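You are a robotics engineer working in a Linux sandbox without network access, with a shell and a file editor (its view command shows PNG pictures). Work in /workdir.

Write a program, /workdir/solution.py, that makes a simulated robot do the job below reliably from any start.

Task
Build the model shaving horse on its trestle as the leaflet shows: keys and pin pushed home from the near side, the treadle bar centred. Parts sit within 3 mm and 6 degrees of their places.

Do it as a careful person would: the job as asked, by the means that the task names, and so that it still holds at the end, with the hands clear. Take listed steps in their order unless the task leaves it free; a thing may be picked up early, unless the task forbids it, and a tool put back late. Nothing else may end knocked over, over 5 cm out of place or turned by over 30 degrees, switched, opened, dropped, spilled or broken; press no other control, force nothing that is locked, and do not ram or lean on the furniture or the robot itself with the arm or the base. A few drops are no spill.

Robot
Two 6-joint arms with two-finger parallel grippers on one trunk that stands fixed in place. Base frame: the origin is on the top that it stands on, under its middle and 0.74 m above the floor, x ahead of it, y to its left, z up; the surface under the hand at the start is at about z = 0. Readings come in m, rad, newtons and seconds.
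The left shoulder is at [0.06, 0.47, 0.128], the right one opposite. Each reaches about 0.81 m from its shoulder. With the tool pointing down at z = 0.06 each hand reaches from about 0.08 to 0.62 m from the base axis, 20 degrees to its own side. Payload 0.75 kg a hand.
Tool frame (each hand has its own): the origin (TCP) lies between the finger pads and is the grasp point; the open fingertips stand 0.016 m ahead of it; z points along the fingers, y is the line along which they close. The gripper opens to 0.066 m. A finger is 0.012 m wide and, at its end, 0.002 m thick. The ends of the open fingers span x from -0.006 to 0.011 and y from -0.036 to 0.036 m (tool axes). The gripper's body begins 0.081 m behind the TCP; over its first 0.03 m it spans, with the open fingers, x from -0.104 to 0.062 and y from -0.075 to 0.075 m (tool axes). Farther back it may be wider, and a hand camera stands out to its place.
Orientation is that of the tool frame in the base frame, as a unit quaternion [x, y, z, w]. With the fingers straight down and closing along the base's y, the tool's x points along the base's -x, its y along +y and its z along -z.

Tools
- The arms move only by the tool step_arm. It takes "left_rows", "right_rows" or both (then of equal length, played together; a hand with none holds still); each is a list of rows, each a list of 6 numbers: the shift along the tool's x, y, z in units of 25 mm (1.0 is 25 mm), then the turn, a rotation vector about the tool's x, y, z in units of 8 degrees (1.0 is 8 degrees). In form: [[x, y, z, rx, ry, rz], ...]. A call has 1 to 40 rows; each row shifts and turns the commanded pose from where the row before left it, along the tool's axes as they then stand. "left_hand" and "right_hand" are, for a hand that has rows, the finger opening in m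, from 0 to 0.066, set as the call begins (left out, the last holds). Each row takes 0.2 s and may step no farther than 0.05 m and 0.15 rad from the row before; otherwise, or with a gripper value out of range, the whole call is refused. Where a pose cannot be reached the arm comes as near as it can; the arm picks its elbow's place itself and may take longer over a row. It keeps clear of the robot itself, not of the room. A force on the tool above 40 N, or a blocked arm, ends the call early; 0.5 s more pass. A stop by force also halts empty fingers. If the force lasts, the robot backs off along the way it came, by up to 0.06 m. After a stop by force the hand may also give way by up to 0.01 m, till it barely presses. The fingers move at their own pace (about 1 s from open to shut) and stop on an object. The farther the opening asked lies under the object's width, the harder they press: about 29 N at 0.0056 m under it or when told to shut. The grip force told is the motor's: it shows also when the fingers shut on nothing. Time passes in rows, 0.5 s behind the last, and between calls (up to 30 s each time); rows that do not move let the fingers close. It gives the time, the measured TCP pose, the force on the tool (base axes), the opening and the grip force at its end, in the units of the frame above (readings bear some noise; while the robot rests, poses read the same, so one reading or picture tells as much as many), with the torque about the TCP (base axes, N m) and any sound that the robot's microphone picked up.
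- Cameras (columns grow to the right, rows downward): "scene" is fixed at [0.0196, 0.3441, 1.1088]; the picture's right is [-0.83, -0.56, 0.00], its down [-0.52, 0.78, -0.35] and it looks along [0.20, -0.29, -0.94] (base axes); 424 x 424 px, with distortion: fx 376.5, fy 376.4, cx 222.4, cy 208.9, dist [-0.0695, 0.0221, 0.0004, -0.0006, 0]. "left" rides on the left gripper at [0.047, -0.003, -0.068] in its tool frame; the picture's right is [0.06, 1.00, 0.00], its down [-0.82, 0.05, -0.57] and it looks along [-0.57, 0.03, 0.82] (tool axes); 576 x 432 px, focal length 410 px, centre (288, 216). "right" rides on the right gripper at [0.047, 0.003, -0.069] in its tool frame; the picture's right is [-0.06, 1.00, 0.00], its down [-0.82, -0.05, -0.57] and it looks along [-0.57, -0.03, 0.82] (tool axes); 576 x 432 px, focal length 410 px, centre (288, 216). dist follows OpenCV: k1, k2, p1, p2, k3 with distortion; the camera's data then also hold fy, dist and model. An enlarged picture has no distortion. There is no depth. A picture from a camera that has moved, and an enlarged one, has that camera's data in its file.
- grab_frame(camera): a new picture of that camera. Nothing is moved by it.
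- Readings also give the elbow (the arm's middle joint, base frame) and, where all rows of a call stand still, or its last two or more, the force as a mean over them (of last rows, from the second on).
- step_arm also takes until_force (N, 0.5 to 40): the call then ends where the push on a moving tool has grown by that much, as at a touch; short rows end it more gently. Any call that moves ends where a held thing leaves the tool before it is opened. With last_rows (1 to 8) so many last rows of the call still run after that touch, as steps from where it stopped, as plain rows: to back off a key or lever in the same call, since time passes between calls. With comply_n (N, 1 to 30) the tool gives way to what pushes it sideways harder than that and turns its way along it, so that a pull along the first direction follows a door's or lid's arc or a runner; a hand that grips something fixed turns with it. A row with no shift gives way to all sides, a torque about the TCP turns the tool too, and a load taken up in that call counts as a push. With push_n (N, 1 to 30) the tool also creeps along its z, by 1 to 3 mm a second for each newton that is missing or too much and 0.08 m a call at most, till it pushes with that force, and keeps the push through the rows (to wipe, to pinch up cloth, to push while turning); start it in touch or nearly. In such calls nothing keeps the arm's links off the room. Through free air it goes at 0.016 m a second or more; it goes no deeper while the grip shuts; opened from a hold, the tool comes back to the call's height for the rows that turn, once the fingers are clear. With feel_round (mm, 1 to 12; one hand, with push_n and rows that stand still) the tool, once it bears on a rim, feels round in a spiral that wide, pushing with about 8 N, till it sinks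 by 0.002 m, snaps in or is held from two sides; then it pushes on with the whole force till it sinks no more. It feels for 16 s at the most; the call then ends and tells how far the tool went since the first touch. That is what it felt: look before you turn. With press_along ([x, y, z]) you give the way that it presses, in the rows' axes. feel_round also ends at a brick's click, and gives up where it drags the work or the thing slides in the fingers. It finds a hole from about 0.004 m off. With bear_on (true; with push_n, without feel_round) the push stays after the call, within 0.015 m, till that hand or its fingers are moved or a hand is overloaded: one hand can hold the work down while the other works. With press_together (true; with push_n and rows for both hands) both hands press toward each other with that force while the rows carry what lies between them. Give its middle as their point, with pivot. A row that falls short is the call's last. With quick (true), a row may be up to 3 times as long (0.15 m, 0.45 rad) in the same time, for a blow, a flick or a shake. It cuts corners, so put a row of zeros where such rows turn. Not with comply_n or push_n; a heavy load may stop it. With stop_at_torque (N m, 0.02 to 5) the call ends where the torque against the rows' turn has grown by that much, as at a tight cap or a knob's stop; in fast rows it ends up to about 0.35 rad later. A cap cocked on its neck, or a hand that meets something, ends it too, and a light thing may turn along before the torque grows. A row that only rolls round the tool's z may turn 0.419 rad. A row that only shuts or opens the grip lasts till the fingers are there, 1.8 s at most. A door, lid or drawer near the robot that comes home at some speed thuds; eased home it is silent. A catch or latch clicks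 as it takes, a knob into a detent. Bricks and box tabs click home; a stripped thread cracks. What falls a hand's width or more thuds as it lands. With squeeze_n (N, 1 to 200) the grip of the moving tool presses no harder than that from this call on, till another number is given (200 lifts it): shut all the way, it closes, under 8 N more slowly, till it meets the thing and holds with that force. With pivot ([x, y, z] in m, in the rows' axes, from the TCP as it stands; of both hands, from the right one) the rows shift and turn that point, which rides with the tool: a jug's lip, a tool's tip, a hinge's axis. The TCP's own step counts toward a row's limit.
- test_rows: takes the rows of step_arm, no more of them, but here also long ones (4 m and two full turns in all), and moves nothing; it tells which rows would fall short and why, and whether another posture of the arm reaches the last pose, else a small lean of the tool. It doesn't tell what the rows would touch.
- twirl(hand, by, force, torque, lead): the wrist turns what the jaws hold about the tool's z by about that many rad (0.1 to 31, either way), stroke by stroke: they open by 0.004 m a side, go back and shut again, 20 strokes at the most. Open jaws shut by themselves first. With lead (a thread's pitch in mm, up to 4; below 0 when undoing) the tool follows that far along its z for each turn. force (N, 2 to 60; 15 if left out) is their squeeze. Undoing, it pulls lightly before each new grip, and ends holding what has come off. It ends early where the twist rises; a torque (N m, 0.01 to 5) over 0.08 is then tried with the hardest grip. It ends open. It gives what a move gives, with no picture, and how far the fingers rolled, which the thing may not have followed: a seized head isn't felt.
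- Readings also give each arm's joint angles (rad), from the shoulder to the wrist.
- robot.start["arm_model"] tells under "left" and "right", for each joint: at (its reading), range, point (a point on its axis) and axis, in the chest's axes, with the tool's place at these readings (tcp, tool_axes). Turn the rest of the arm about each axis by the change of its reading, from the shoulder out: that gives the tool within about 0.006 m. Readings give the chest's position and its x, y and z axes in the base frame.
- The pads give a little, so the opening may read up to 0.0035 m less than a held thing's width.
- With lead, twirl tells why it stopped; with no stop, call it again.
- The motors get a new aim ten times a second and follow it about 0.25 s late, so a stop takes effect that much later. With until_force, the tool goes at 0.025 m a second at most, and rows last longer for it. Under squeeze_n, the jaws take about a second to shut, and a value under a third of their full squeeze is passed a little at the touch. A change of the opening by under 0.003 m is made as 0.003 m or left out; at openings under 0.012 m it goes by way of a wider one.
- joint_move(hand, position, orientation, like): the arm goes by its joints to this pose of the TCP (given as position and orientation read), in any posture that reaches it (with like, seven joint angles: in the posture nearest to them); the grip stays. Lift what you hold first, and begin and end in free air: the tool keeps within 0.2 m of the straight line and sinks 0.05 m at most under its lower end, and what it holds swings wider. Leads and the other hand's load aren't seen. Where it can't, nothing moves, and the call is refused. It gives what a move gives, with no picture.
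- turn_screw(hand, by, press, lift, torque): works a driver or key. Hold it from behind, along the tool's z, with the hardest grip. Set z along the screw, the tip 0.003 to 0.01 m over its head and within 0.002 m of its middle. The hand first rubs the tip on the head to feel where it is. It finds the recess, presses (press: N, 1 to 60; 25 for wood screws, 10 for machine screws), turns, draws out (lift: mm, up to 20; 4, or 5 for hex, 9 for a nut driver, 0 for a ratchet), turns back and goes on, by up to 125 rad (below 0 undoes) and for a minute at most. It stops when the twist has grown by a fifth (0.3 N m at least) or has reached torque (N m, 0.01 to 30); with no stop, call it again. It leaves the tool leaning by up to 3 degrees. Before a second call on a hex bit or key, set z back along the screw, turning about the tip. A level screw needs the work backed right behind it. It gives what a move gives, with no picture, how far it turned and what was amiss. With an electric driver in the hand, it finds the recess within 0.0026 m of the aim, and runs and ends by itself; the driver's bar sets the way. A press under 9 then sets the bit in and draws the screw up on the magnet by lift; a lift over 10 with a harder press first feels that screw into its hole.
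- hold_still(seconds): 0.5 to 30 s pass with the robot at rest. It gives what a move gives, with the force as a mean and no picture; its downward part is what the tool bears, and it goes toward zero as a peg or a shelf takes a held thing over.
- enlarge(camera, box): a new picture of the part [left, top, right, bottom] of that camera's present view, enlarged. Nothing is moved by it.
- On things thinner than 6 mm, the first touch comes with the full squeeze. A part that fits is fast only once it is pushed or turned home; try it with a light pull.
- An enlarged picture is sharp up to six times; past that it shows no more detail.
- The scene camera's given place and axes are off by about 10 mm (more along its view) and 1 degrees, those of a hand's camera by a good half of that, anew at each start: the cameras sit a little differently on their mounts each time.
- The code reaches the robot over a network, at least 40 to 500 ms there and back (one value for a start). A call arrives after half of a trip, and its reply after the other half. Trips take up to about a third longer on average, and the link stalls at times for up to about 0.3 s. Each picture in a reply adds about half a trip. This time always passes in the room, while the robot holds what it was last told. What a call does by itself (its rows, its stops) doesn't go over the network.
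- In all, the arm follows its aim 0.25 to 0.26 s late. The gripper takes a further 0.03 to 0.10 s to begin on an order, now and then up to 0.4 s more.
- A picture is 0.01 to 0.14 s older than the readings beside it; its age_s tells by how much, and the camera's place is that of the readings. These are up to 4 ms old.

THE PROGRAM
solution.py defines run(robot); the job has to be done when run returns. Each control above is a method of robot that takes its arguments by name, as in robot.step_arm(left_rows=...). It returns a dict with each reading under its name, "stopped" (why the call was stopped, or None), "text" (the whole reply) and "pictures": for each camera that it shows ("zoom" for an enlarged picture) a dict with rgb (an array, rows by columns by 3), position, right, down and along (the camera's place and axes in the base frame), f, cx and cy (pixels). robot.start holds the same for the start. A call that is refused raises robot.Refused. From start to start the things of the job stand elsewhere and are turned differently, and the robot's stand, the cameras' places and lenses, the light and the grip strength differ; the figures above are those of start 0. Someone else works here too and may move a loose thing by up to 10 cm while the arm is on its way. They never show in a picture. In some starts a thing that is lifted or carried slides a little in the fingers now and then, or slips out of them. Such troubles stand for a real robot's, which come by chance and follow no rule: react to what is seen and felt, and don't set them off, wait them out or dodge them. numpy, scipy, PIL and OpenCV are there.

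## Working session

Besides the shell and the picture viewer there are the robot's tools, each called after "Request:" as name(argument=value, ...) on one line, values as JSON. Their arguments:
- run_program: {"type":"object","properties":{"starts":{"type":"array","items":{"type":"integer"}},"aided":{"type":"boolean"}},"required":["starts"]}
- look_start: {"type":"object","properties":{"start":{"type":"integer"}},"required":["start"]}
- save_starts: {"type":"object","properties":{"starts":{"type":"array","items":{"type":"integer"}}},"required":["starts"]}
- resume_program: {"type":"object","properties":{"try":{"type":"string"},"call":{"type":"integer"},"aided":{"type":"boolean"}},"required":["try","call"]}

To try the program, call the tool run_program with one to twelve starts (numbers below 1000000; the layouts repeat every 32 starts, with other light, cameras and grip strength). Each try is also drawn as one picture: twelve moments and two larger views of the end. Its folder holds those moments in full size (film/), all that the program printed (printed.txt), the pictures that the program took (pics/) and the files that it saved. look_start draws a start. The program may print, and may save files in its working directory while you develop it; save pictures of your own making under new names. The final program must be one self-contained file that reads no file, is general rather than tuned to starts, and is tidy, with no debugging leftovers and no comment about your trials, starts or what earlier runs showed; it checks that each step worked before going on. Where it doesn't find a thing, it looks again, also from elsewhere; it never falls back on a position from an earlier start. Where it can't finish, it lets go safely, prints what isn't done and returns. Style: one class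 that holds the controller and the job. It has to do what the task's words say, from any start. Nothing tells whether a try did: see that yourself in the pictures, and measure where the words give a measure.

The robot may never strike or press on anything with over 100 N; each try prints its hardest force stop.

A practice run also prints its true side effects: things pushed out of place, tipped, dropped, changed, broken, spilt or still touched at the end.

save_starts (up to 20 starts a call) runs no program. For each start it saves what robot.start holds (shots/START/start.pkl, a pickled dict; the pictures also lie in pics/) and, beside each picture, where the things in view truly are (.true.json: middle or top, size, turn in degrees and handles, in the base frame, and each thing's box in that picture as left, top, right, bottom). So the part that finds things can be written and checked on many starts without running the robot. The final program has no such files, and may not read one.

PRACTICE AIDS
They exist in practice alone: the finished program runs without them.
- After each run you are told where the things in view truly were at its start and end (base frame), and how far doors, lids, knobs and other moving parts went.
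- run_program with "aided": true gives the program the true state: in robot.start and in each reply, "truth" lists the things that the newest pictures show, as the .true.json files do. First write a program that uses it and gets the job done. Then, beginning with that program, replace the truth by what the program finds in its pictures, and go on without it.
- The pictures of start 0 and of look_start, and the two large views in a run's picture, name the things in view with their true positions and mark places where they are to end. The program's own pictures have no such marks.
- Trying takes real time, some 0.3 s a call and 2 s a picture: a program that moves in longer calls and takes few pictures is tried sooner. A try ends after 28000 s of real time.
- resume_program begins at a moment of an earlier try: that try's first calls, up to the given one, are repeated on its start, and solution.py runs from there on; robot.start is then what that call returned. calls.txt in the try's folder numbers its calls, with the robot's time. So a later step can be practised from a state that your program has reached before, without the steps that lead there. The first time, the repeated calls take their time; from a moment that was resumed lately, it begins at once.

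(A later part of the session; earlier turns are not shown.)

View /tmp/m.png

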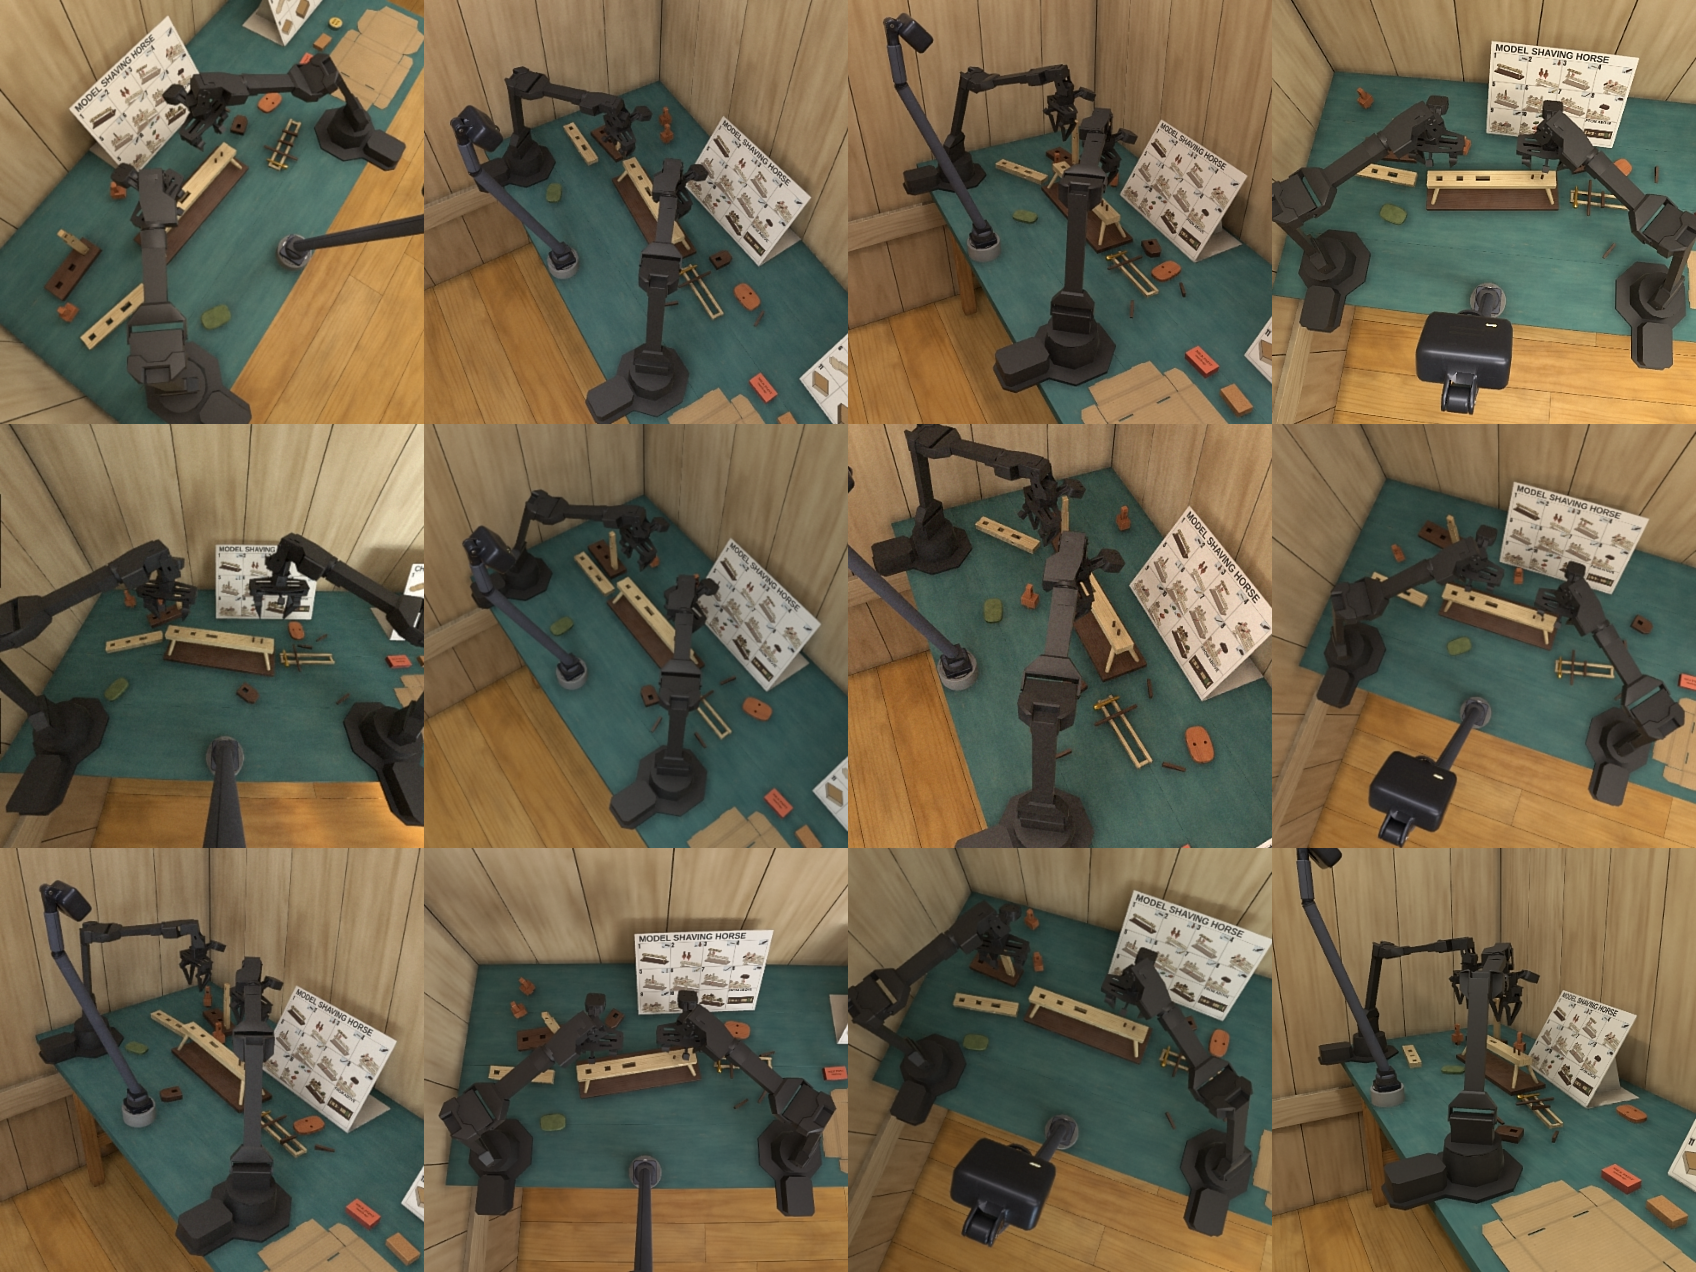

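```bash
cd /workdir; cat shots/9/pics/000_scene.true.json | python3 -c "
import json,sys
for t in json.load(sys.stdin)['things']: print(t)"
cat shots/29/pics/000_scene.true.json | python3 -c "
import json,sys
for t in json.load(sys.stdin)['things']: print(t)"
cat > solution.py <<'E'
import numpy as np
from PIL import Image
def run(robot):
    print(robot.start.keys())
    print([m for m in dir(robot) if not m.startswith('_')])
    tr=[t for t in robot.start['truth'] if t['name']=='leaflet'] if isinstance(robot.start['truth'],list) else None
    print(robot.start['truth'])
    l,t,r,b=211,80,350,192
    for i in range(2):
        for j in range(2):
            box=[l+i*68,t+j*52,l+i*68+72,t+j*52+60]
            x=robot.enlarge(camera='scene',box=box)
            print(x.keys(), x['text'], {k:(v['rgb'].shape) for k,v in x['pictures'].items()})
E
```

```text
{'name': 'model trestle', 'centre': [0.327, 0.025, 0.064], 'size': [0.41, 0.13, 0.128], 'yaw': -81.0, 'tilt': 0, 'foot_top_z': [0.0, 0.128], 'box': [152, 197, 277, 251]}
{'name': 'cherry riser', 'centre': [0.629, 0.429, 0.045], 'size': [0.03, 0.042, 0.09], 'yaw': -128.0, 'tilt': 0, 'foot_top_z': [0.0, 0.09], 'box': [94, 129, 112, 147]}
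{'name': 'cherry riser', 'centre': [0.539, 0.449, 0.045], 'size': [0.03, 0.042, 0.09], 'yaw': -151.0, 'tilt': 0, 'foot_top_z': [0.0, 0.09], 'box': [86, 154, 104, 170]}
{'name': 'slotted bridge', 'centre': [0.312, 0.423, 0.01], 'size': [0.22, 0.044, 0.02], 'yaw': -94.0, 'tilt': 0, 'foot_top_z': [0.0, 0.02], 'box': [65, 218, 131, 235]}
{'name': 'maple lever', 'centre': [0.454, 0.3, 0.105], 'size': [0.026, 0.014, 0.195], 'yaw': -81.0, 'tilt': 0, 'foot_top_z': [0.008, 0.203], 'box': [117, 164, 136, 186]}
{'name': 'walnut horse head', 'centre': [0.513, 0.114, 0.011], 'size': [0.066, 0.048, 0.022], 'yaw': 147.0, 'tilt': 0, 'foot_top_z': [0.0, 0.022], 'box': [181, 160, 201, 181]}
{'name': 'brass pivot pin', 'centre': [0.358, -0.251, 0.016], 'size': [0.014, 0.014, 0.073], 'yaw': -92.0, 'tilt': 90, 'foot_top_z': [0.009, 0.023], 'box': [293, 212, 298, 225]}
{'name': 'walnut treadle bar', 'centre': [0.359, -0.294, 0.016], 'size': [0.009, 0.009, 0.12], 'yaw': -92.0, 'tilt': 90, 'foot_top_z': [0.012, 0.021], 'box': [306, 215, 309, 231]}
{'name': 'tapered walnut key', 'centre': [0.216, -0.321, 0.005], 'size': [0.008, 0.056, 0.015], 'yaw': -149.0, 'tilt': 5, 'foot_top_z': [-0.005, 0.015], 'box': [310, 250, 325, 261]}
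{'name': 'tapered walnut key', 'centre': [0.389, -0.426, 0.005], 'size': [0.008, 0.056, 0.015], 'yaw': -164.0, 'tilt': 5, 'foot_top_z': [-0.005, 0.015], 'box': [335, 203, 352, 209]}
{'name': 'tapered walnut key', 'centre': [0.243, -0.397, 0.005], 'size': [0.008, 0.056, 0.015], 'yaw': 56.0, 'tilt': 5, 'foot_top_z': [-0.005, 0.015], 'box': [333, 241, 343, 256]}
{'name': 'cherry seat board', 'centre': [0.477, -0.322, 0.007], 'size': [0.058, 0.092, 0.014], 'yaw': 168.0, 'tilt': 0, 'foot_top_z': [0.0, 0.014], 'box': [300, 173, 326, 191]}
{'name': 'green leather seat pad', 'centre': [0.153, 0.305, 0.008], 'size': [0.054, 0.084, 0.015], 'yaw': 5.0, 'tilt': 0, 'foot_top_z': [0.0, 0.015], 'box': [116, 265, 142, 283]}
{'name': 'pin rest', 'centre': [0.358, -0.336, 0.007], 'size': [0.2, 0.04, 0.015], 'yaw': -92.0, 'tilt': 0, 'foot_top_z': [0.0, 0.015], 'box': [290, 208, 348, 220]}
{'name': 'slotted block', 'centre': [0.445, 0.359, 0.012], 'size': [0.18, 0.07, 0.024], 'yaw': -81.0, 'tilt': 0, 'foot_top_z': [0.0, 0.024], 'box': [93, 176, 139, 204]}
{'name': 'leaflet', 'centre': [0.641, -0.179, 0.133], 'size': [0.42, 0.193, 0.265], 'yaw': -87.0, 'tilt': 0, 'foot_top_z': [0.0, 0.265], 'box': [211, 81, 351, 167]}
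{'name': 'model trestle', 'centre': [0.328, 0.026, 0.064], 'size': [0.41, 0.13, 0.128], 'yaw': -96.0, 'tilt': 0, 'foot_top_z': [0.0, 0.128], 'box': [154, 175, 287, 243]}
{'name': 'cherry riser', 'centre': [0.154, 0.363, 0.045], 'size': [0.03, 0.042, 0.09], 'yaw': 90.0, 'tilt': 0, 'foot_top_z': [0.0, 0.09], 'box': [123, 288, 137, 305]}
{'name': 'cherry riser', 'centre': [0.538, 0.445, 0.045], 'size': [0.03, 0.042, 0.09], 'yaw': -16.0, 'tilt': 0, 'foot_top_z': [0.0, 0.09], 'box': [62, 179, 78, 194]}
{'name': 'slotted bridge', 'centre': [0.314, 0.389, 0.01], 'size': [0.22, 0.044, 0.02], 'yaw': -110.0, 'tilt': 0, 'foot_top_z': [0.0, 0.02], 'box': [70, 242, 144, 258]}
{'name': 'maple lever', 'centre': [0.447, 0.31, 0.105], 'size': [0.026, 0.014, 0.195], 'yaw': -90.0, 'tilt': 0, 'foot_top_z': [0.008, 0.203], 'box': [104, 179, 124, 205]}
{'name': 'walnut horse head', 'centre': [0.449, -0.256, 0.011], 'size': [0.066, 0.048, 0.022], 'yaw': 115.0, 'tilt': 0, 'foot_top_z': [0.0, 0.022], 'box': [277, 135, 301, 158]}
{'name': 'brass pivot pin', 'centre': [0.329, -0.221, 0.016], 'size': [0.014, 0.014, 0.073], 'yaw': -90.0, 'tilt': 90, 'foot_top_z': [0.009, 0.023], 'box': [287, 172, 298, 194]}
{'name': 'walnut treadle bar', 'centre': [0.332, -0.263, 0.016], 'size': [0.009, 0.009, 0.12], 'yaw': -90.0, 'tilt': 90, 'foot_top_z': [0.012, 0.021], 'box': [295, 161, 312, 196]}
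{'name': 'tapered walnut key', 'centre': [0.163, -0.293, 0.005], 'size': [0.008, 0.056, 0.015], 'yaw': 5.0, 'tilt': 5, 'foot_top_z': [-0.005, 0.015], 'box': [323, 220, 340, 230]}
{'name': 'tapered walnut key', 'centre': [0.357, -0.343, 0.015], 'size': [0.008, 0.056, 0.015], 'yaw': 109.0, 'tilt': 18, 'foot_top_z': [0.0, 0.031], 'box': [316, 157, 331, 170]}
{'name': 'tapered walnut key', 'centre': [0.248, -0.321, 0.005], 'size': [0.008, 0.056, 0.015], 'yaw': 152.0, 'tilt': 5, 'foot_top_z': [-0.005, 0.015], 'box': [320, 194, 339, 200]}
{'name': 'cherry seat board', 'centre': [0.47, -0.375, 0.007], 'size': [0.058, 0.092, 0.014], 'yaw': 52.0, 'tilt': 0, 'foot_top_z': [0.0, 0.014], 'box': [308, 118, 329, 146]}
{'name': 'green leather seat pad', 'centre': [0.138, 0.08, 0.008], 'size': [0.054, 0.084, 0.015], 'yaw': 54.0, 'tilt': 0, 'foot_top_z': [0.0, 0.015], 'box': [212, 257, 233, 285]}
{'name': 'pin rest', 'centre': [0.332, -0.305, 0.007], 'size': [0.2, 0.04, 0.015], 'yaw': -90.0, 'tilt': 0, 'foot_top_z': [0.0, 0.015], 'box': [284, 160, 346, 191]}
{'name': 'paint carton', 'centre': [0.319, -0.655, 0.01], 'size': [0.075, 0.042, 0.02], 'yaw': -86.0, 'tilt': 0, 'foot_top_z': [0.0, 0.02], 'box': [400, 136, 426, 157]}
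{'name': 'tan card box left front ear', 'centre': [0.243, -0.666, 0.002], 'handles': [[0.233, -0.643, 0.002]], 'moves': 'turns', 'axis': [1.0, 0.0, 0.0], 'pivot': [0.244, -0.695, 0.002], 'now': -0.0, 'shut_open': [90.0, 0.0], 'box': [415, 158, 433, 175]}
```

Request:
run_program(starts=[9], aided=true)

```text
start 9: the program ran to its end; ended at 2 s after 4 calls; force stops 0; side effects: none; picture: runs/004_start9/film.png
truly, at the start (base frame, m): model trestle middle [0.327, 0.025, 0.064], turned -81.0 degrees; cherry riser middle [0.629, 0.429, 0.045], turned -128.0 degrees; cherry riser middle [0.539, 0.449, 0.045], turned -151.0 degrees; slotted bridge middle [0.312, 0.423, 0.01], turned -94.0 degrees; maple lever middle [0.454, 0.3, 0.105], turned -81.0 degrees; walnut horse head middle [0.513, 0.114, 0.011], turned 147.0 degrees; brass pivot pin middle [0.358, -0.251, 0.016], turned -92.0 degrees; walnut treadle bar middle [0.359, -0.294, 0.016], turned -92.0 degrees; tapered walnut key middle [0.216, -0.321, 0.005], turned -149.0 degrees; tapered walnut key middle [0.389, -0.426, 0.005], turned -164.0 degrees; tapered walnut key middle [0.243, -0.397, 0.005], turned 56.0 degrees; cherry seat board middle [0.477, -0.322, 0.007], turned 168.0 degrees; green leather seat pad middle [0.153, 0.305, 0.008], turned 5.0 degrees; pin rest middle [0.358, -0.336, 0.007], turned -92.0 degrees; slotted block middle [0.445, 0.359, 0.012], turned -81.0 degrees; leaflet middle [0.641, -0.179, 0.133], turned -87.0 degrees
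truly, at the end (base frame, m): model trestle middle [0.327, 0.025, 0.064], turned -81.0 degrees; cherry riser middle [0.629, 0.429, 0.045], turned -128.0 degrees; cherry riser middle [0.539, 0.449, 0.045], turned -151.0 degrees; slotted bridge middle [0.312, 0.423, 0.01], turned -94.0 degrees; maple lever middle [0.454, 0.3, 0.105], turned -81.0 degrees; walnut horse head middle [0.513, 0.114, 0.011], turned 147.0 degrees; brass pivot pin middle [0.358, -0.251, 0.016], turned -92.0 degrees; walnut treadle bar middle [0.359, -0.294, 0.016], turned -92.0 degrees; tapered walnut key middle [0.216, -0.321, 0.005], turned -149.0 degrees; tapered walnut key middle [0.389, -0.426, 0.005], turned -164.0 degrees; tapered walnut key middle [0.243, -0.397, 0.005], turned 56.0 degrees; cherry seat board middle [0.477, -0.322, 0.007], turned 168.0 degrees; green leather seat pad middle [0.153, 0.305, 0.008], turned 5.0 degrees; pin rest middle [0.358, -0.336, 0.007], turned -92.0 degrees; slotted block middle [0.445, 0.359, 0.012], turned -81.0 degrees; leaflet middle [0.641, -0.179, 0.133], turned -87.0 degrees
 -94.0, 'tilt': 0, 'foot_top_z': [0.0, 0.02]}, {'name': 'maple lever', 'centre': [0.454, 0.3, 0.105], 'size': [0.026, 0.014, 0.195], 'yaw': -81.0, 'tilt': 0, 'foot_top_z': [0.008, 0.203]}, {'name': 'walnut horse head', 'centre': [0.513, 0.114, 0.011], 'size': [0.066, 0.048, 0.022], 'yaw': 147.0, 'tilt': 0, 'foot_top_z': [0.0, 0.022]}, {'name': 'brass pivot pin', 'centre': [0.358, -0.251, 0.016], 'size': [0.014, 0.014, 0.073], 'yaw': -92.0, 'tilt': 90, 'foot_top_z': [0.009, 0.023]}, {'name': 'walnut treadle bar', 'centre': [0.359, -0.294, 0.016], 'size': [0.009, 0.009, 0.12], 'yaw': -92.0, 'tilt': 90, 'foot_top_z': [0.012, 0.021]}, {'name': 'tapered walnut key', 'centre':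 [0.216, -0.321, 0.005], 'size': [0.008, 0.056, 0.015], 'yaw': -149.0, 'tilt': 5, 'foot_top_z': [-0.005, 0.015]}, {'name': 'tapered walnut key', 'centre': [0.389, -0.426, 0.005], 'size': [0.008, 0.056, 0.015], 'yaw': -164.0, 'tilt': 5, 'foot_top_z': [-0.005, 0.015]}, {'name': 'tapered walnut key', 'centre': [0.243, -0.397, 0.005], 'size': [0.008, 0.056, 0.015], 'yaw': 56.0, 'tilt': 5, 'foot_top_z': [-0.005, 0.015]}, {'name': 'cherry seat board', 'centre': [0.477, -0.322, 0.007], 'size': [0.058, 0.092, 0.014], 'yaw': 168.0, 'tilt': 0, 'foot_top_z': [0.0, 0.014]}, {'name': 'green leather seat pad', 'centre': [0.153, 0.305, 0.008], 'size': [0.054, 0.084, 0.015], 'yaw': 5.0, 'tilt': 0, 'foot_top_z': [0.0, 0.015]}, {'name': 'pin rest', 'centre': [0.358, -0.336, 0.007], 'size': [0.2, 0.04, 0.015], 'yaw': -92.0, 'tilt': 0, 'foot_top_z': [0.0, 0.015]}, {'name': 'slotted block', 'centre': [0.445, 0.359, 0.012], 'size': [0.18, 0.07, 0.024], 'yaw': -81.0, 'tilt': 0, 'foot_top_z': [0.0, 0.024]}, {'name': 'leaflet', 'centre': [0.641, -0.179, 0.133], 'size': [0.42, 0.193, 0.265], 'yaw': -87.0, 'tilt': 0, 'foot_top_z': [0.0, 0.265]}]
dict_keys(['stopped', 'text', '5.82 times; it has an f, cx and cy of its own', 'truth', 'pictures']) 5.82 times; it has an f, cx and cy of its own {'zoom': (424, 424, 3)}
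dict_keys(['stopped', 'text', '5.85 times; it has an f, cx and cy of its own', 'truth', 'pictures']) 5.85 times; it has an f, cx and cy of its own {'zoom': (424, 424, 3)}
dict_keys(['stopped', 'text', '5.70 times; it has an f, cx and cy of its own', 'truth', 'pictures']) 5.70 times; it has an f, cx and cy of its own {'zoom': (424, 424, 3)}
dict_keys(['stopped', 'text', '5.75 times; it has an f, cx and cy of its own', 'truth', 'pictures']) 5.75 times; it has an f, cx and cy of its own {'zoom': (424, 424, 3)}
```

```bash
cd /workdir; ls -R runs/004_start9; cat runs/004_start9/calls.txt; head -c 1500 runs/004_start9/printed.txt; cat runs/004_start9/pics/001*.json; python3 -c "
from PIL import Image
import glob
f=sorted(glob.glob('runs/004_start9/pics/*zoom*.png'))
W=Image.new('RGB',(848*2,848*2))
for k,p in enumerate(f):
    W.paste(Image.open(p).resize((848,848),Image.LANCZOS),((k//2)*848,(k%2)*848))
W.save('/tmp/m.png')
"
```

```text
runs/004_start9:
calls.txt
film
film.png
pics
printed.txt
solution.py

runs/004_start9/film:
00_0s.png
01_0s.png
02_0s.png
03_0s.png
04_0s.png
05_0s.png
06_2s.png
07_2s.png
08_2s.png
09_2s.png
10_2s.png
11_2s.png

runs/004_start9/pics:
000_left.json
000_left.png
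000_right.json
000_right.png
000_scene.json
000_scene.png
001_zoom.json
001_zoom.png
002_zoom.json
002_zoom.png
003_zoom.json
003_zoom.png
004_zoom.json
004_zoom.png
1 0.2 s enlarge
2 0.7 s enlarge
3 1.2 s enlarge
4 1.8 s enlarge
dict_keys(['stopped', 'text', 'clock', 'left_position', 'left_orientation', 'left_force', 'left_torque', 'left_finger_gap', 'left_grip_force', 'left_joint angles', 'left_elbow', 'right_position', 'right_orientation', 'right_force', 'right_torque', 'right_finger_gap', 'right_grip_force', 'right_joint angles', 'right_elbow', 'chest position', 'chest axes', 'truth', 'pictures', 'arm_model'])
['Refused', 'start']
[{'name': 'model trestle', 'centre': [0.327, 0.025, 0.064], 'size': [0.41, 0.13, 0.128], 'yaw': -81.0, 'tilt': 0, 'foot_top_z': [0.0, 0.128]}, {'name': 'cherry riser', 'centre': [0.629, 0.429, 0.045], 'size': [0.03, 0.042, 0.09], 'yaw': -128.0, 'tilt': 0, 'foot_top_z': [0.0, 0.09]}, {'name': 'cherry riser', 'centre': [0.539, 0.449, 0.045], 'size': [0.03, 0.042, 0.09], 'yaw': -151.0, 'tilt': 0, 'foot_top_z': [0.0, 0.09]}, {'name': 'slotted bridge', 'centre': [0.312, 0.423, 0.01], 'size': [0.22, 0.044, 0.02], 'yaw': -94.0, 'tilt': 0, 'foot_top_z': [0.0, 0.02]}, {'name': 'maple lever', 'centre': [0.454, 0.3, 0.105], 'size': [0.026, 0.014, 0.195], 'yaw': -81.0, 'tilt': 0, 'foot_top_z': [0.008, 0.203]}, {'name': 'walnut horse head', 'centre': [0.513, 0.114, 0.011], 'size': [0.066, 0.048, 0.022], 'yaw': 147.0, 'tilt': 0, 'foot_top_z': [0.0, 0.022]}, {'name': 'brass pivot pin', 'centre': [0.358, -0.251, 0.016], 'size': [0.014, 0.014, 0.073], 'yaw': -92.0, 'tilt': 90, 'foot_top_z': [0.009, 0.023]}, {'name': 'walnut treadle bar', 'centre': [0.359, -0.294, 0.016], 'size': [0.009, {"position": [0.0745, 0.0013, 1.1179], "right": [0.03, -0.9995, 0.0], "down":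 [-0.9653, -0.029, -0.2594], "along": [0.2593, 0.0078, -0.9658], "f": 1945.7, "cx": 66.6, "cy": 793.1, "age_s": 0.016}
```

View /tmp/m.png

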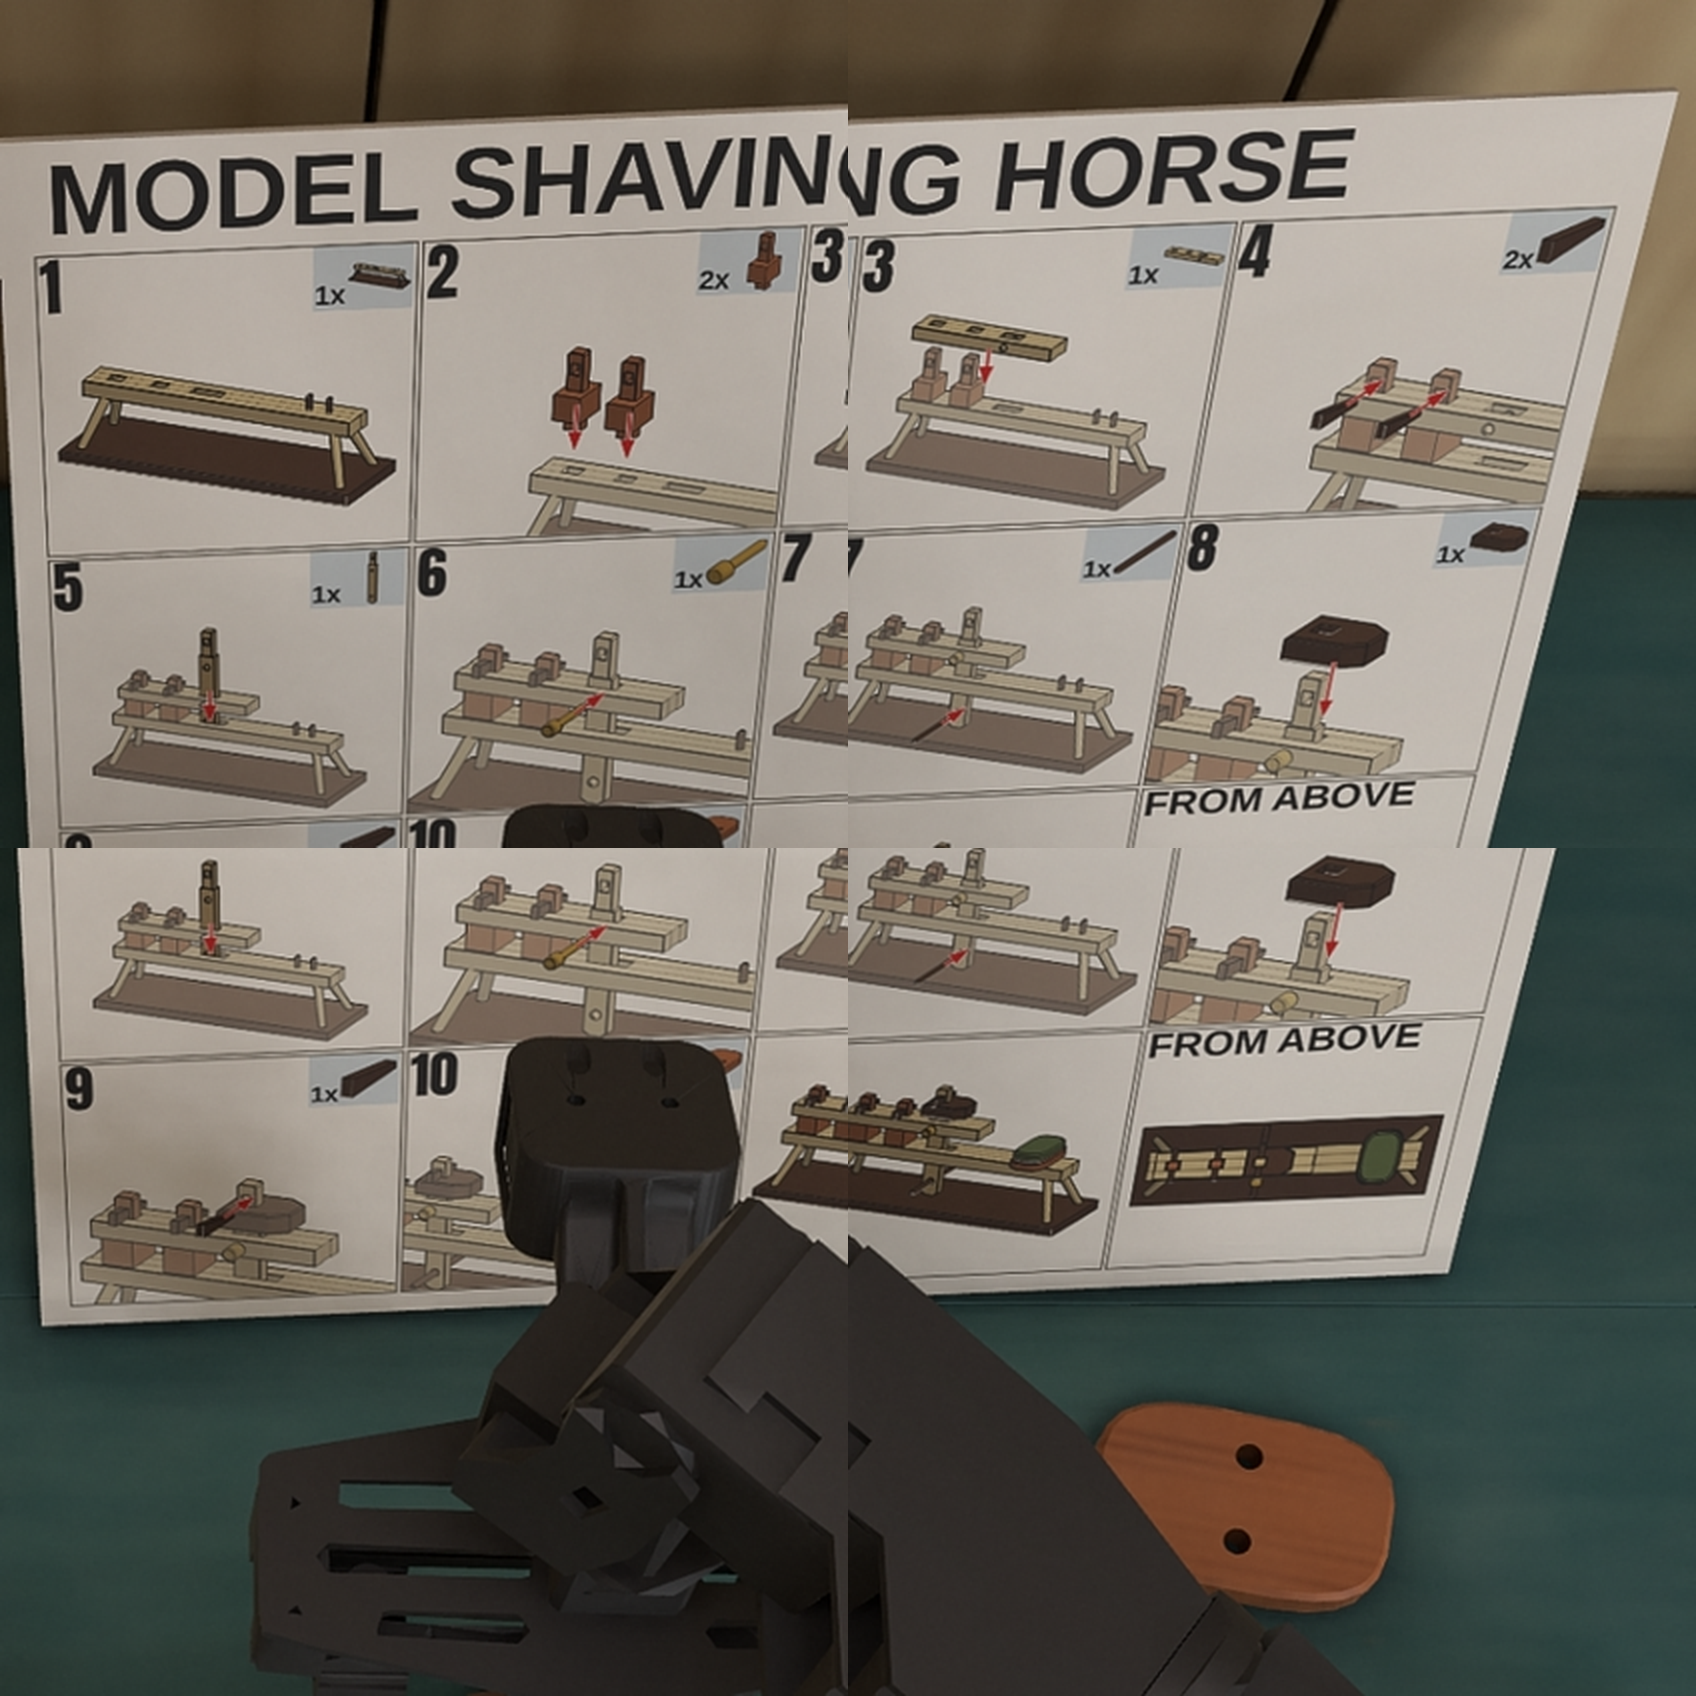

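View /workdir/runs/004_start9/film.png

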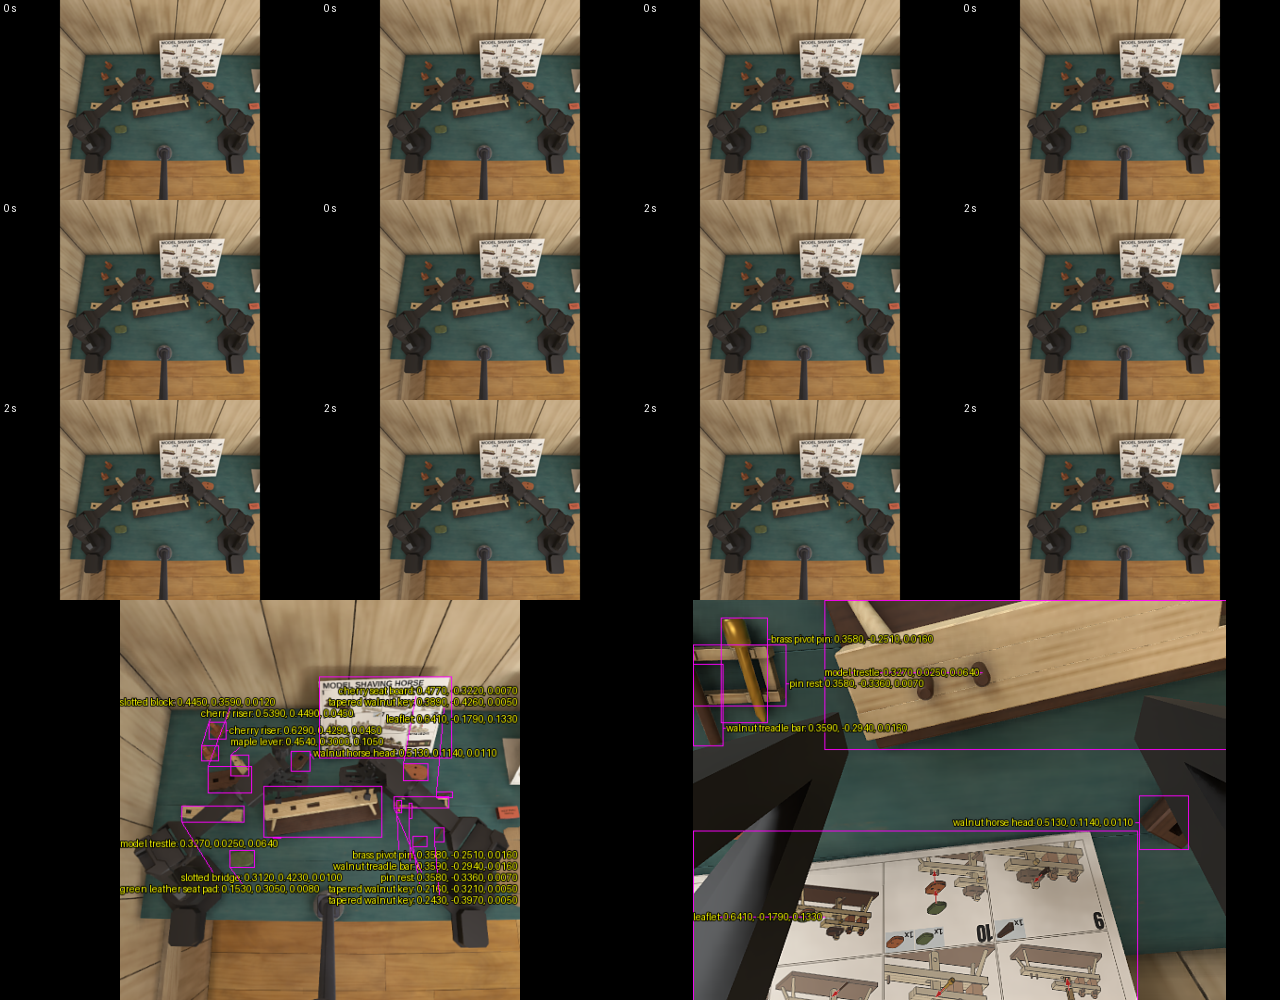

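```bash
cd /workdir; cat > solution.py <<'E'
import numpy as np, time, os
from scipy.spatial.transform import Rotation as Rot
def run(robot):
    def call(name, **k):
        t=time.time()
        try:
            r=getattr(robot,name)(**k)
        except robot.Refused as e:
            print('REFUSED',name,e); return None
        print('==',name,{a:b for a,b in k.items() if 'rows' not in a},'real %.2f'%(time.time()-t), list(r.get('pictures',{}).keys()), 'truth', len(r.get('truth',[])))
        print(r['text'])
        return r
    print(os.getcwd(), os.cpu_count(), os.listdir('.'))
    t=time.time(); a=np.random.rand(1000,1000); 
    for i in range(5): a@a
    print('matmul',time.time()-t)
    r=call('step_arm',left_rows=[[0,0.5,0,0,0,0]]*4)
    print(type(r), type(r['pictures']), [ (k,type(v)) for k,v in r['pictures'].items()])
    r=call('step_arm',left_rows=[[0,0,0,0,0,0]]*2, left_hand=0.03)
    r=call('grab_frame',camera='left')
    r=call('hold_still',seconds=0.5)
    r=call('test_rows',left_rows=[[0,40,0,0,0,0]])
    r=call('joint_move',hand='right',position=[0.3,-0.33,0.16],orientation=[0,1,0,0])
    r=call('grab_frame',camera='right')
    r=call('enlarge',camera='right',box=[144,0,432,216])
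    r=call('step_arm',right_rows=[[0,0,0,0,0,0.5]]*4,left_rows=[[0,0,0,0,0,0]]*4)
E
```

```text
(no output)
```

Request:
run_program(starts=[9])

```text
start 9: the program ran to its end; ended at 11 s after 9 calls; force stops 0; side effects: none; picture: runs/005_start9/film.png
truly, at the start (base frame, m): model trestle middle [0.327, 0.025, 0.064], turned -81.0 degrees; cherry riser middle [0.629, 0.429, 0.045], turned -128.0 degrees; cherry riser middle [0.539, 0.449, 0.045], turned -151.0 degrees; slotted bridge middle [0.312, 0.423, 0.01], turned -94.0 degrees; maple lever middle [0.454, 0.3, 0.105], turned -81.0 degrees; walnut horse head middle [0.513, 0.114, 0.011], turned 147.0 degrees; brass pivot pin middle [0.358, -0.251, 0.016], turned -92.0 degrees; walnut treadle bar middle [0.359, -0.294, 0.016], turned -92.0 degrees; tapered walnut key middle [0.216, -0.321, 0.005], turned -149.0 degrees; tapered walnut key middle [0.389, -0.426, 0.005], turned -164.0 degrees; tapered walnut key middle [0.243, -0.397, 0.005], turned 56.0 degrees; cherry seat board middle [0.477, -0.322, 0.007], turned 168.0 degrees; green leather seat pad middle [0.153, 0.305, 0.008], turned 5.0 degrees; pin rest middle [0.358, -0.336, 0.007], turned -92.0 degrees; slotted block middle [0.445, 0.359, 0.012], turned -81.0 degrees; leaflet middle [0.641, -0.179, 0.133], turned -87.0 degrees
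truly, at the end (base frame, m): model trestle middle [0.327, 0.025, 0.064], turned -81.0 degrees; cherry riser middle [0.629, 0.429, 0.045], turned -128.0 degrees; cherry riser middle [0.539, 0.449, 0.045], turned -151.0 degrees; slotted bridge middle [0.312, 0.423, 0.01], turned -94.0 degrees; maple lever middle [0.454, 0.3, 0.105], turned -81.0 degrees; walnut horse head middle [0.513, 0.114, 0.011], turned 147.0 degrees; brass pivot pin middle [0.358, -0.251, 0.016], turned -92.0 degrees; walnut treadle bar middle [0.359, -0.294, 0.016], turned -92.0 degrees; tapered walnut key middle [0.216, -0.321, 0.005], turned -149.0 degrees; tapered walnut key middle [0.389, -0.426, 0.005], turned -164.0 degrees; tapered walnut key middle [0.243, -0.397, 0.005], turned 56.0 degrees; cherry seat board middle [0.477, -0.322, 0.007], turned 168.0 degrees; green leather seat pad middle [0.153, 0.305, 0.008], turned 5.0 degrees; pin rest middle [0.358, -0.336, 0.007], turned -92.0 degrees; slotted block middle [0.445, 0.359, 0.012], turned -81.0 degrees; paint carton middle [0.319, -0.655, 0.01], turned -86.0 degrees
ht_position: [0.3403, -0.0997, 0.2407]
right_orientation: [0.0, 1.0, -0.006, -0.003]
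right_force: [1.0, 3.7, 2.5]
right_mean force: [2.33, 2.94, 2.17]
right_torque: [-0.01, 0.1, 0.05]
right_finger_gap: 0.066
right_grip_force: 0.0
right_joint angles: [0.923, 0.408, 0.0, 0.96, -0.002, 1.789, 0.923]
right_elbow: [0.165, -0.331, 0.38]
chest position: [0.0003, 0.0, 0.128]
chest axes: [[1.0, 0.0, 0.0], [0.0, 1.0, 0.0], [0.0, 0.0, 1.0]]
== test_rows {} real 0.32 [] truth 0
left hand would fall short: row 1 (row 1: the arm is stretched; short by 0.273 m and 0.0 rad; no clear posture reaches the last pose from here)
== joint_move {'hand': 'right', 'position': [0.3, -0.33, 0.16], 'orientation': [0, 1, 0, 0]} real 0.72 [] truth 0
clock: 7.9
left_position: [0.3307, 0.1785, 0.2357]
left_orientation: [0.0, 1.0, 0.012, -0.012]
left_force: [6.5, -6.6, 3.1]
left_torque: [0.01, 0.09, -0.03]
left_finger_gap: 0.0299
left_grip_force: 0.1
left_joint angles: [0.822, 0.155, 0.0, 1.347, 0.002, 1.674, 0.82]
left_elbow: [0.1319, 0.3928, 0.415]
right_position: [0.3, -0.3283, 0.153]
right_orientation: [0.0, 1.0, -0.007, -0.011]
right_force: [7.1, 6.1, 3.2]
right_torque: [-0.11, 0.24, -0.04]
right_finger_gap: 0.066
right_grip_force: 0.1
right_joint angles: [0.534, -0.211, 0.0, 2.056, 0.0, 1.323, 0.534]
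right_elbow: [0.0559, -0.472, 0.434]
chest position: [0.0003, 0.0, 0.128]
chest axes: [[1.0, 0.0, 0.0], [0.0, 1.0, 0.0], [0.0, 0.0, 1.0]]
== grab_frame {'camera': 'right'} real 0.55 ['right'] truth 0
taken
== enlarge {'camera': 'right', 'box': [144, 0, 432, 216]} real 0.55 ['zoom'] truth 0
2.00 times; it has an f, cx and cy of its own
== step_arm {} real 0.46 [] truth 0
clock: 10.6
left_position: [0.3307, 0.1787, 0.236]
left_orientation: [0.0, 1.0, 0.012, -0.012]
left_force: [3.8, -5.7, 0.9]
left_torque: [-0.01, 0.02, 0.01]
left_finger_gap: 0.0299
left_grip_force: 0.1
left_joint angles: [0.822, 0.155, 0.0, 1.347, 0.002, 1.674, 0.82]
left_elbow: [0.1319, 0.3928, 0.415]
right_position: [0.3002, -0.3301, 0.153]
right_orientation: [0.137, 0.991, -0.007, -0.01]
right_force: [7.7, 3.1, 1.3]
right_torque: [0.0, 0.11, 0.0]
right_finger_gap: 0.066
right_grip_force: 0.1
right_joint angles: [0.527, -0.215, 0.0, 2.059, 0.0, 1.323, 0.801]
right_elbow: [0.0549, -0.473, 0.4339]
left joints allow a turn about the tool's z of: [3.84, -2.094]
right joints allow a turn about the tool's z of: [2.094, -3.84]
chest position: [0.0003, 0.0, 0.128]
chest axes: [[1.0, 0.0, 0.0], [0.0, 1.0, 0.0], [0.0, 0.0, 1.0]]
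```

```bash
cd /workdir; d=$(ls -d runs/* | tail -1); cat $d/printed.txt; cat $d/calls.txt; ls $d/pics
```

```text
/workdir/runs/005_start9 2 ['.link', 'solution.py', 'printed.txt', 'pics']
matmul 0.15133357048034668
== step_arm {} real 0.44 [] truth 0
clock: 1.6
left_position: [0.3316, 0.1775, 0.2361]
left_orientation: [0.0, 1.0, 0.011, -0.012]
left_force: [8.2, -10.1, 5.2]
left_torque: [0.2, 0.08, 0.02]
left_finger_gap: 0.066
left_grip_force: 0.1
left_joint angles: [0.822, 0.161, 0.0, 1.34, 0.002, 1.676, 0.82]
left_elbow: [0.1329, 0.392, 0.415]
right_position: [0.3404, -0.0997, 0.241]
right_orientation: [0.0, 1.0, -0.006, -0.003]
right_force: [2.8, 3.0, 2.8]
right_torque: [-0.08, 0.11, 0.0]
right_finger_gap: 0.066
right_grip_force: 0.2
right_joint angles: [0.923, 0.408, 0.0, 0.96, -0.002, 1.789, 0.923]
right_elbow: [0.165, -0.331, 0.38]
left joints allow a turn about the tool's z of: [3.84, -2.094]
chest position: [0.0003, 0.0, 0.128]
chest axes: [[1.0, 0.0, 0.0], [0.0, 1.0, 0.0], [0.0, 0.0, 1.0]]
<class 'dict'> <class 'dict'> []
== step_arm {'left_hand': 0.03} real 0.33 [] truth 0
clock: 3.3
left_position: [0.3311, 0.1781, 0.2356]
left_orientation: [0.0, 1.0, 0.012, -0.012]
left_force: [7.7, -8.2, 4.0]
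left_mean force: [8.52, -8.92, 4.74]
left_torque: [0.05, 0.1, -0.02]
left_finger_gap: 0.0299
left_grip_force: 0.0
left_joint angles: [0.822, 0.159, 0.0, 1.344, 0.002, 1.674, 0.82]
left_elbow: [0.132, 0.3919, 0.4149]
right_position: [0.3403, -0.0997, 0.2409]
right_orientation: [0.0, 1.0, -0.006, -0.003]
right_force: [3.0, 3.4, 1.5]
right_mean force: [2.93, 3.44, 2.88]
right_torque: [-0.08, 0.11, 0.01]
right_finger_gap: 0.066
right_grip_force: 0.0
right_joint angles: [0.923, 0.408, 0.0, 0.96, -0.002, 1.789, 0.923]
right_elbow: [0.165, -0.331, 0.38]
left joints allow a turn about the tool's z of: [3.84, -2.094]
chest position: [0.0003, 0.0, 0.128]
chest axes: [[1.0, 0.0, 0.0], [0.0, 1.0, 0.0], [0.0, 0.0, 1.0]]
== grab_frame {'camera': 'left'} real 0.60 ['left'] truth 0
taken
== hold_still {'seconds': 0.5} real 0.34 [] truth 0
clock: 5.2
left_position: [0.3309, 0.1783, 0.2356]
left_orientation: [0.0, 1.0, 0.012, -0.012]
left_force: [8.3, -7.7, 4.3]
left_mean force: [7.33, -8.11, 3.55]
left_torque: [0.06, 0.11, 0.01]
left_finger_gap: 0.0299
left_grip_force: 0.1
left_joint angles: [0.822, 0.157, 0.0, 1.346, 0.002, 1.674, 0.82]
left_elbow: [0.1319, 0.3928, 0.415]
right_position: [0.3403, -0.0997, 0.2407]
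right_orientation: [0.0, 1.0, -0.006, -0.003]
right_force: [1.0, 3.7, 2.5]
right_mean force: [2.33, 2.94, 2.17]
right_torque: [-0.01, 0.1, 0.05]
right_finger_gap: 0.066
right_grip_force: 0.0
right_joint angles: [0.923, 0.408, 0.0, 0.96, -0.002, 1.789, 0.923]
right_elbow: [0.165, -0.331, 0.38]
chest position: [0.0003, 0.0, 0.128]
chest axes: [[1.0, 0.0, 0.0], [0.0, 1.0, 0.0], [0.0, 0.0, 1.0]]
== test_rows {} real 0.32 [] truth 0
left hand would fall short: row 1 (row 1: the arm is stretched; short by 0.273 m and 0.0 rad; no clear posture reaches the last pose from here)
== joint_move {'hand': 'right', 'position': [0.3, -0.33, 0.16], 'orientation': [0, 1, 0, 0]} real 0.72 [] truth 0
clock: 7.9
left_position: [0.3307, 0.1785, 0.2357]
left_orientation: [0.0, 1.0, 0.012, -0.012]
left_force: [6.5, -6.6, 3.1]
left_torque: [0.01, 0.09, -0.03]
left_finger_gap: 0.0299
left_grip_force: 0.1
left_joint angles: [0.822, 0.155, 0.0, 1.347, 0.002, 1.674, 0.82]
left_elbow: [0.1319, 0.3928, 0.415]
right_position: [0.3, -0.3283, 0.153]
right_orientation: [0.0, 1.0, -0.007, -0.011]
right_force: [7.1, 6.1, 3.2]
right_torque: [-0.11, 0.24, -0.04]
right_finger_gap: 0.066
right_grip_force: 0.1
right_joint angles: [0.534, -0.211, 0.0, 2.056, 0.0, 1.323, 0.534]
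right_elbow: [0.0559, -0.472, 0.434]
chest position: [0.0003, 0.0, 0.128]
chest axes: [[1.0, 0.0, 0.0], [0.0, 1.0, 0.0], [0.0, 0.0, 1.0]]
== grab_frame {'camera': 'right'} real 0.55 ['right'] truth 0
taken
== enlarge {'camera': 'right', 'box': [144, 0, 432, 216]} real 0.55 ['zoom'] truth 0
2.00 times; it has an f, cx and cy of its own
== step_arm {} real 0.46 [] truth 0
clock: 10.6
left_position: [0.3307, 0.1787, 0.236]
left_orientation: [0.0, 1.0, 0.012, -0.012]
left_force: [3.8, -5.7, 0.9]
left_torque: [-0.01, 0.02, 0.01]
left_finger_gap: 0.0299
left_grip_force: 0.1
left_joint angles: [0.822, 0.155, 0.0, 1.347, 0.002, 1.674, 0.82]
left_elbow: [0.1319, 0.3928, 0.415]
right_position: [0.3002, -0.3301, 0.153]
right_orientation: [0.137, 0.991, -0.007, -0.01]
right_force: [7.7, 3.1, 1.3]
right_torque: [0.0, 0.11, 0.0]
right_finger_gap: 0.066
right_grip_force: 0.1
right_joint angles: [0.527, -0.215, 0.0, 2.059, 0.0, 1.323, 0.801]
right_elbow: [0.0549, -0.473, 0.4339]
left joints allow a turn about the tool's z of: [3.84, -2.094]
right joints allow a turn about the tool's z of: [2.094, -3.84]
chest position: [0.0003, 0.0, 0.128]
chest axes: [[1.0, 0.0, 0.0], [0.0, 1.0, 0.0], [0.0, 0.0, 1.0]]
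1 1.6 s step_arm
2 3.3 s step_arm
3 3.7 s grab_frame
4 5.2 s hold_still
5 5.6 s test_rows
6 7.9 s joint_move
7 8.2 s grab_frame
8 8.7 s enlarge
9 10.6 s step_arm
000_left.json
000_left.png
000_right.json
000_right.png
000_scene.json
000_scene.png
003_left.json
003_left.png
008_right.json
008_right.png
009_zoom.json
009_zoom.png
```

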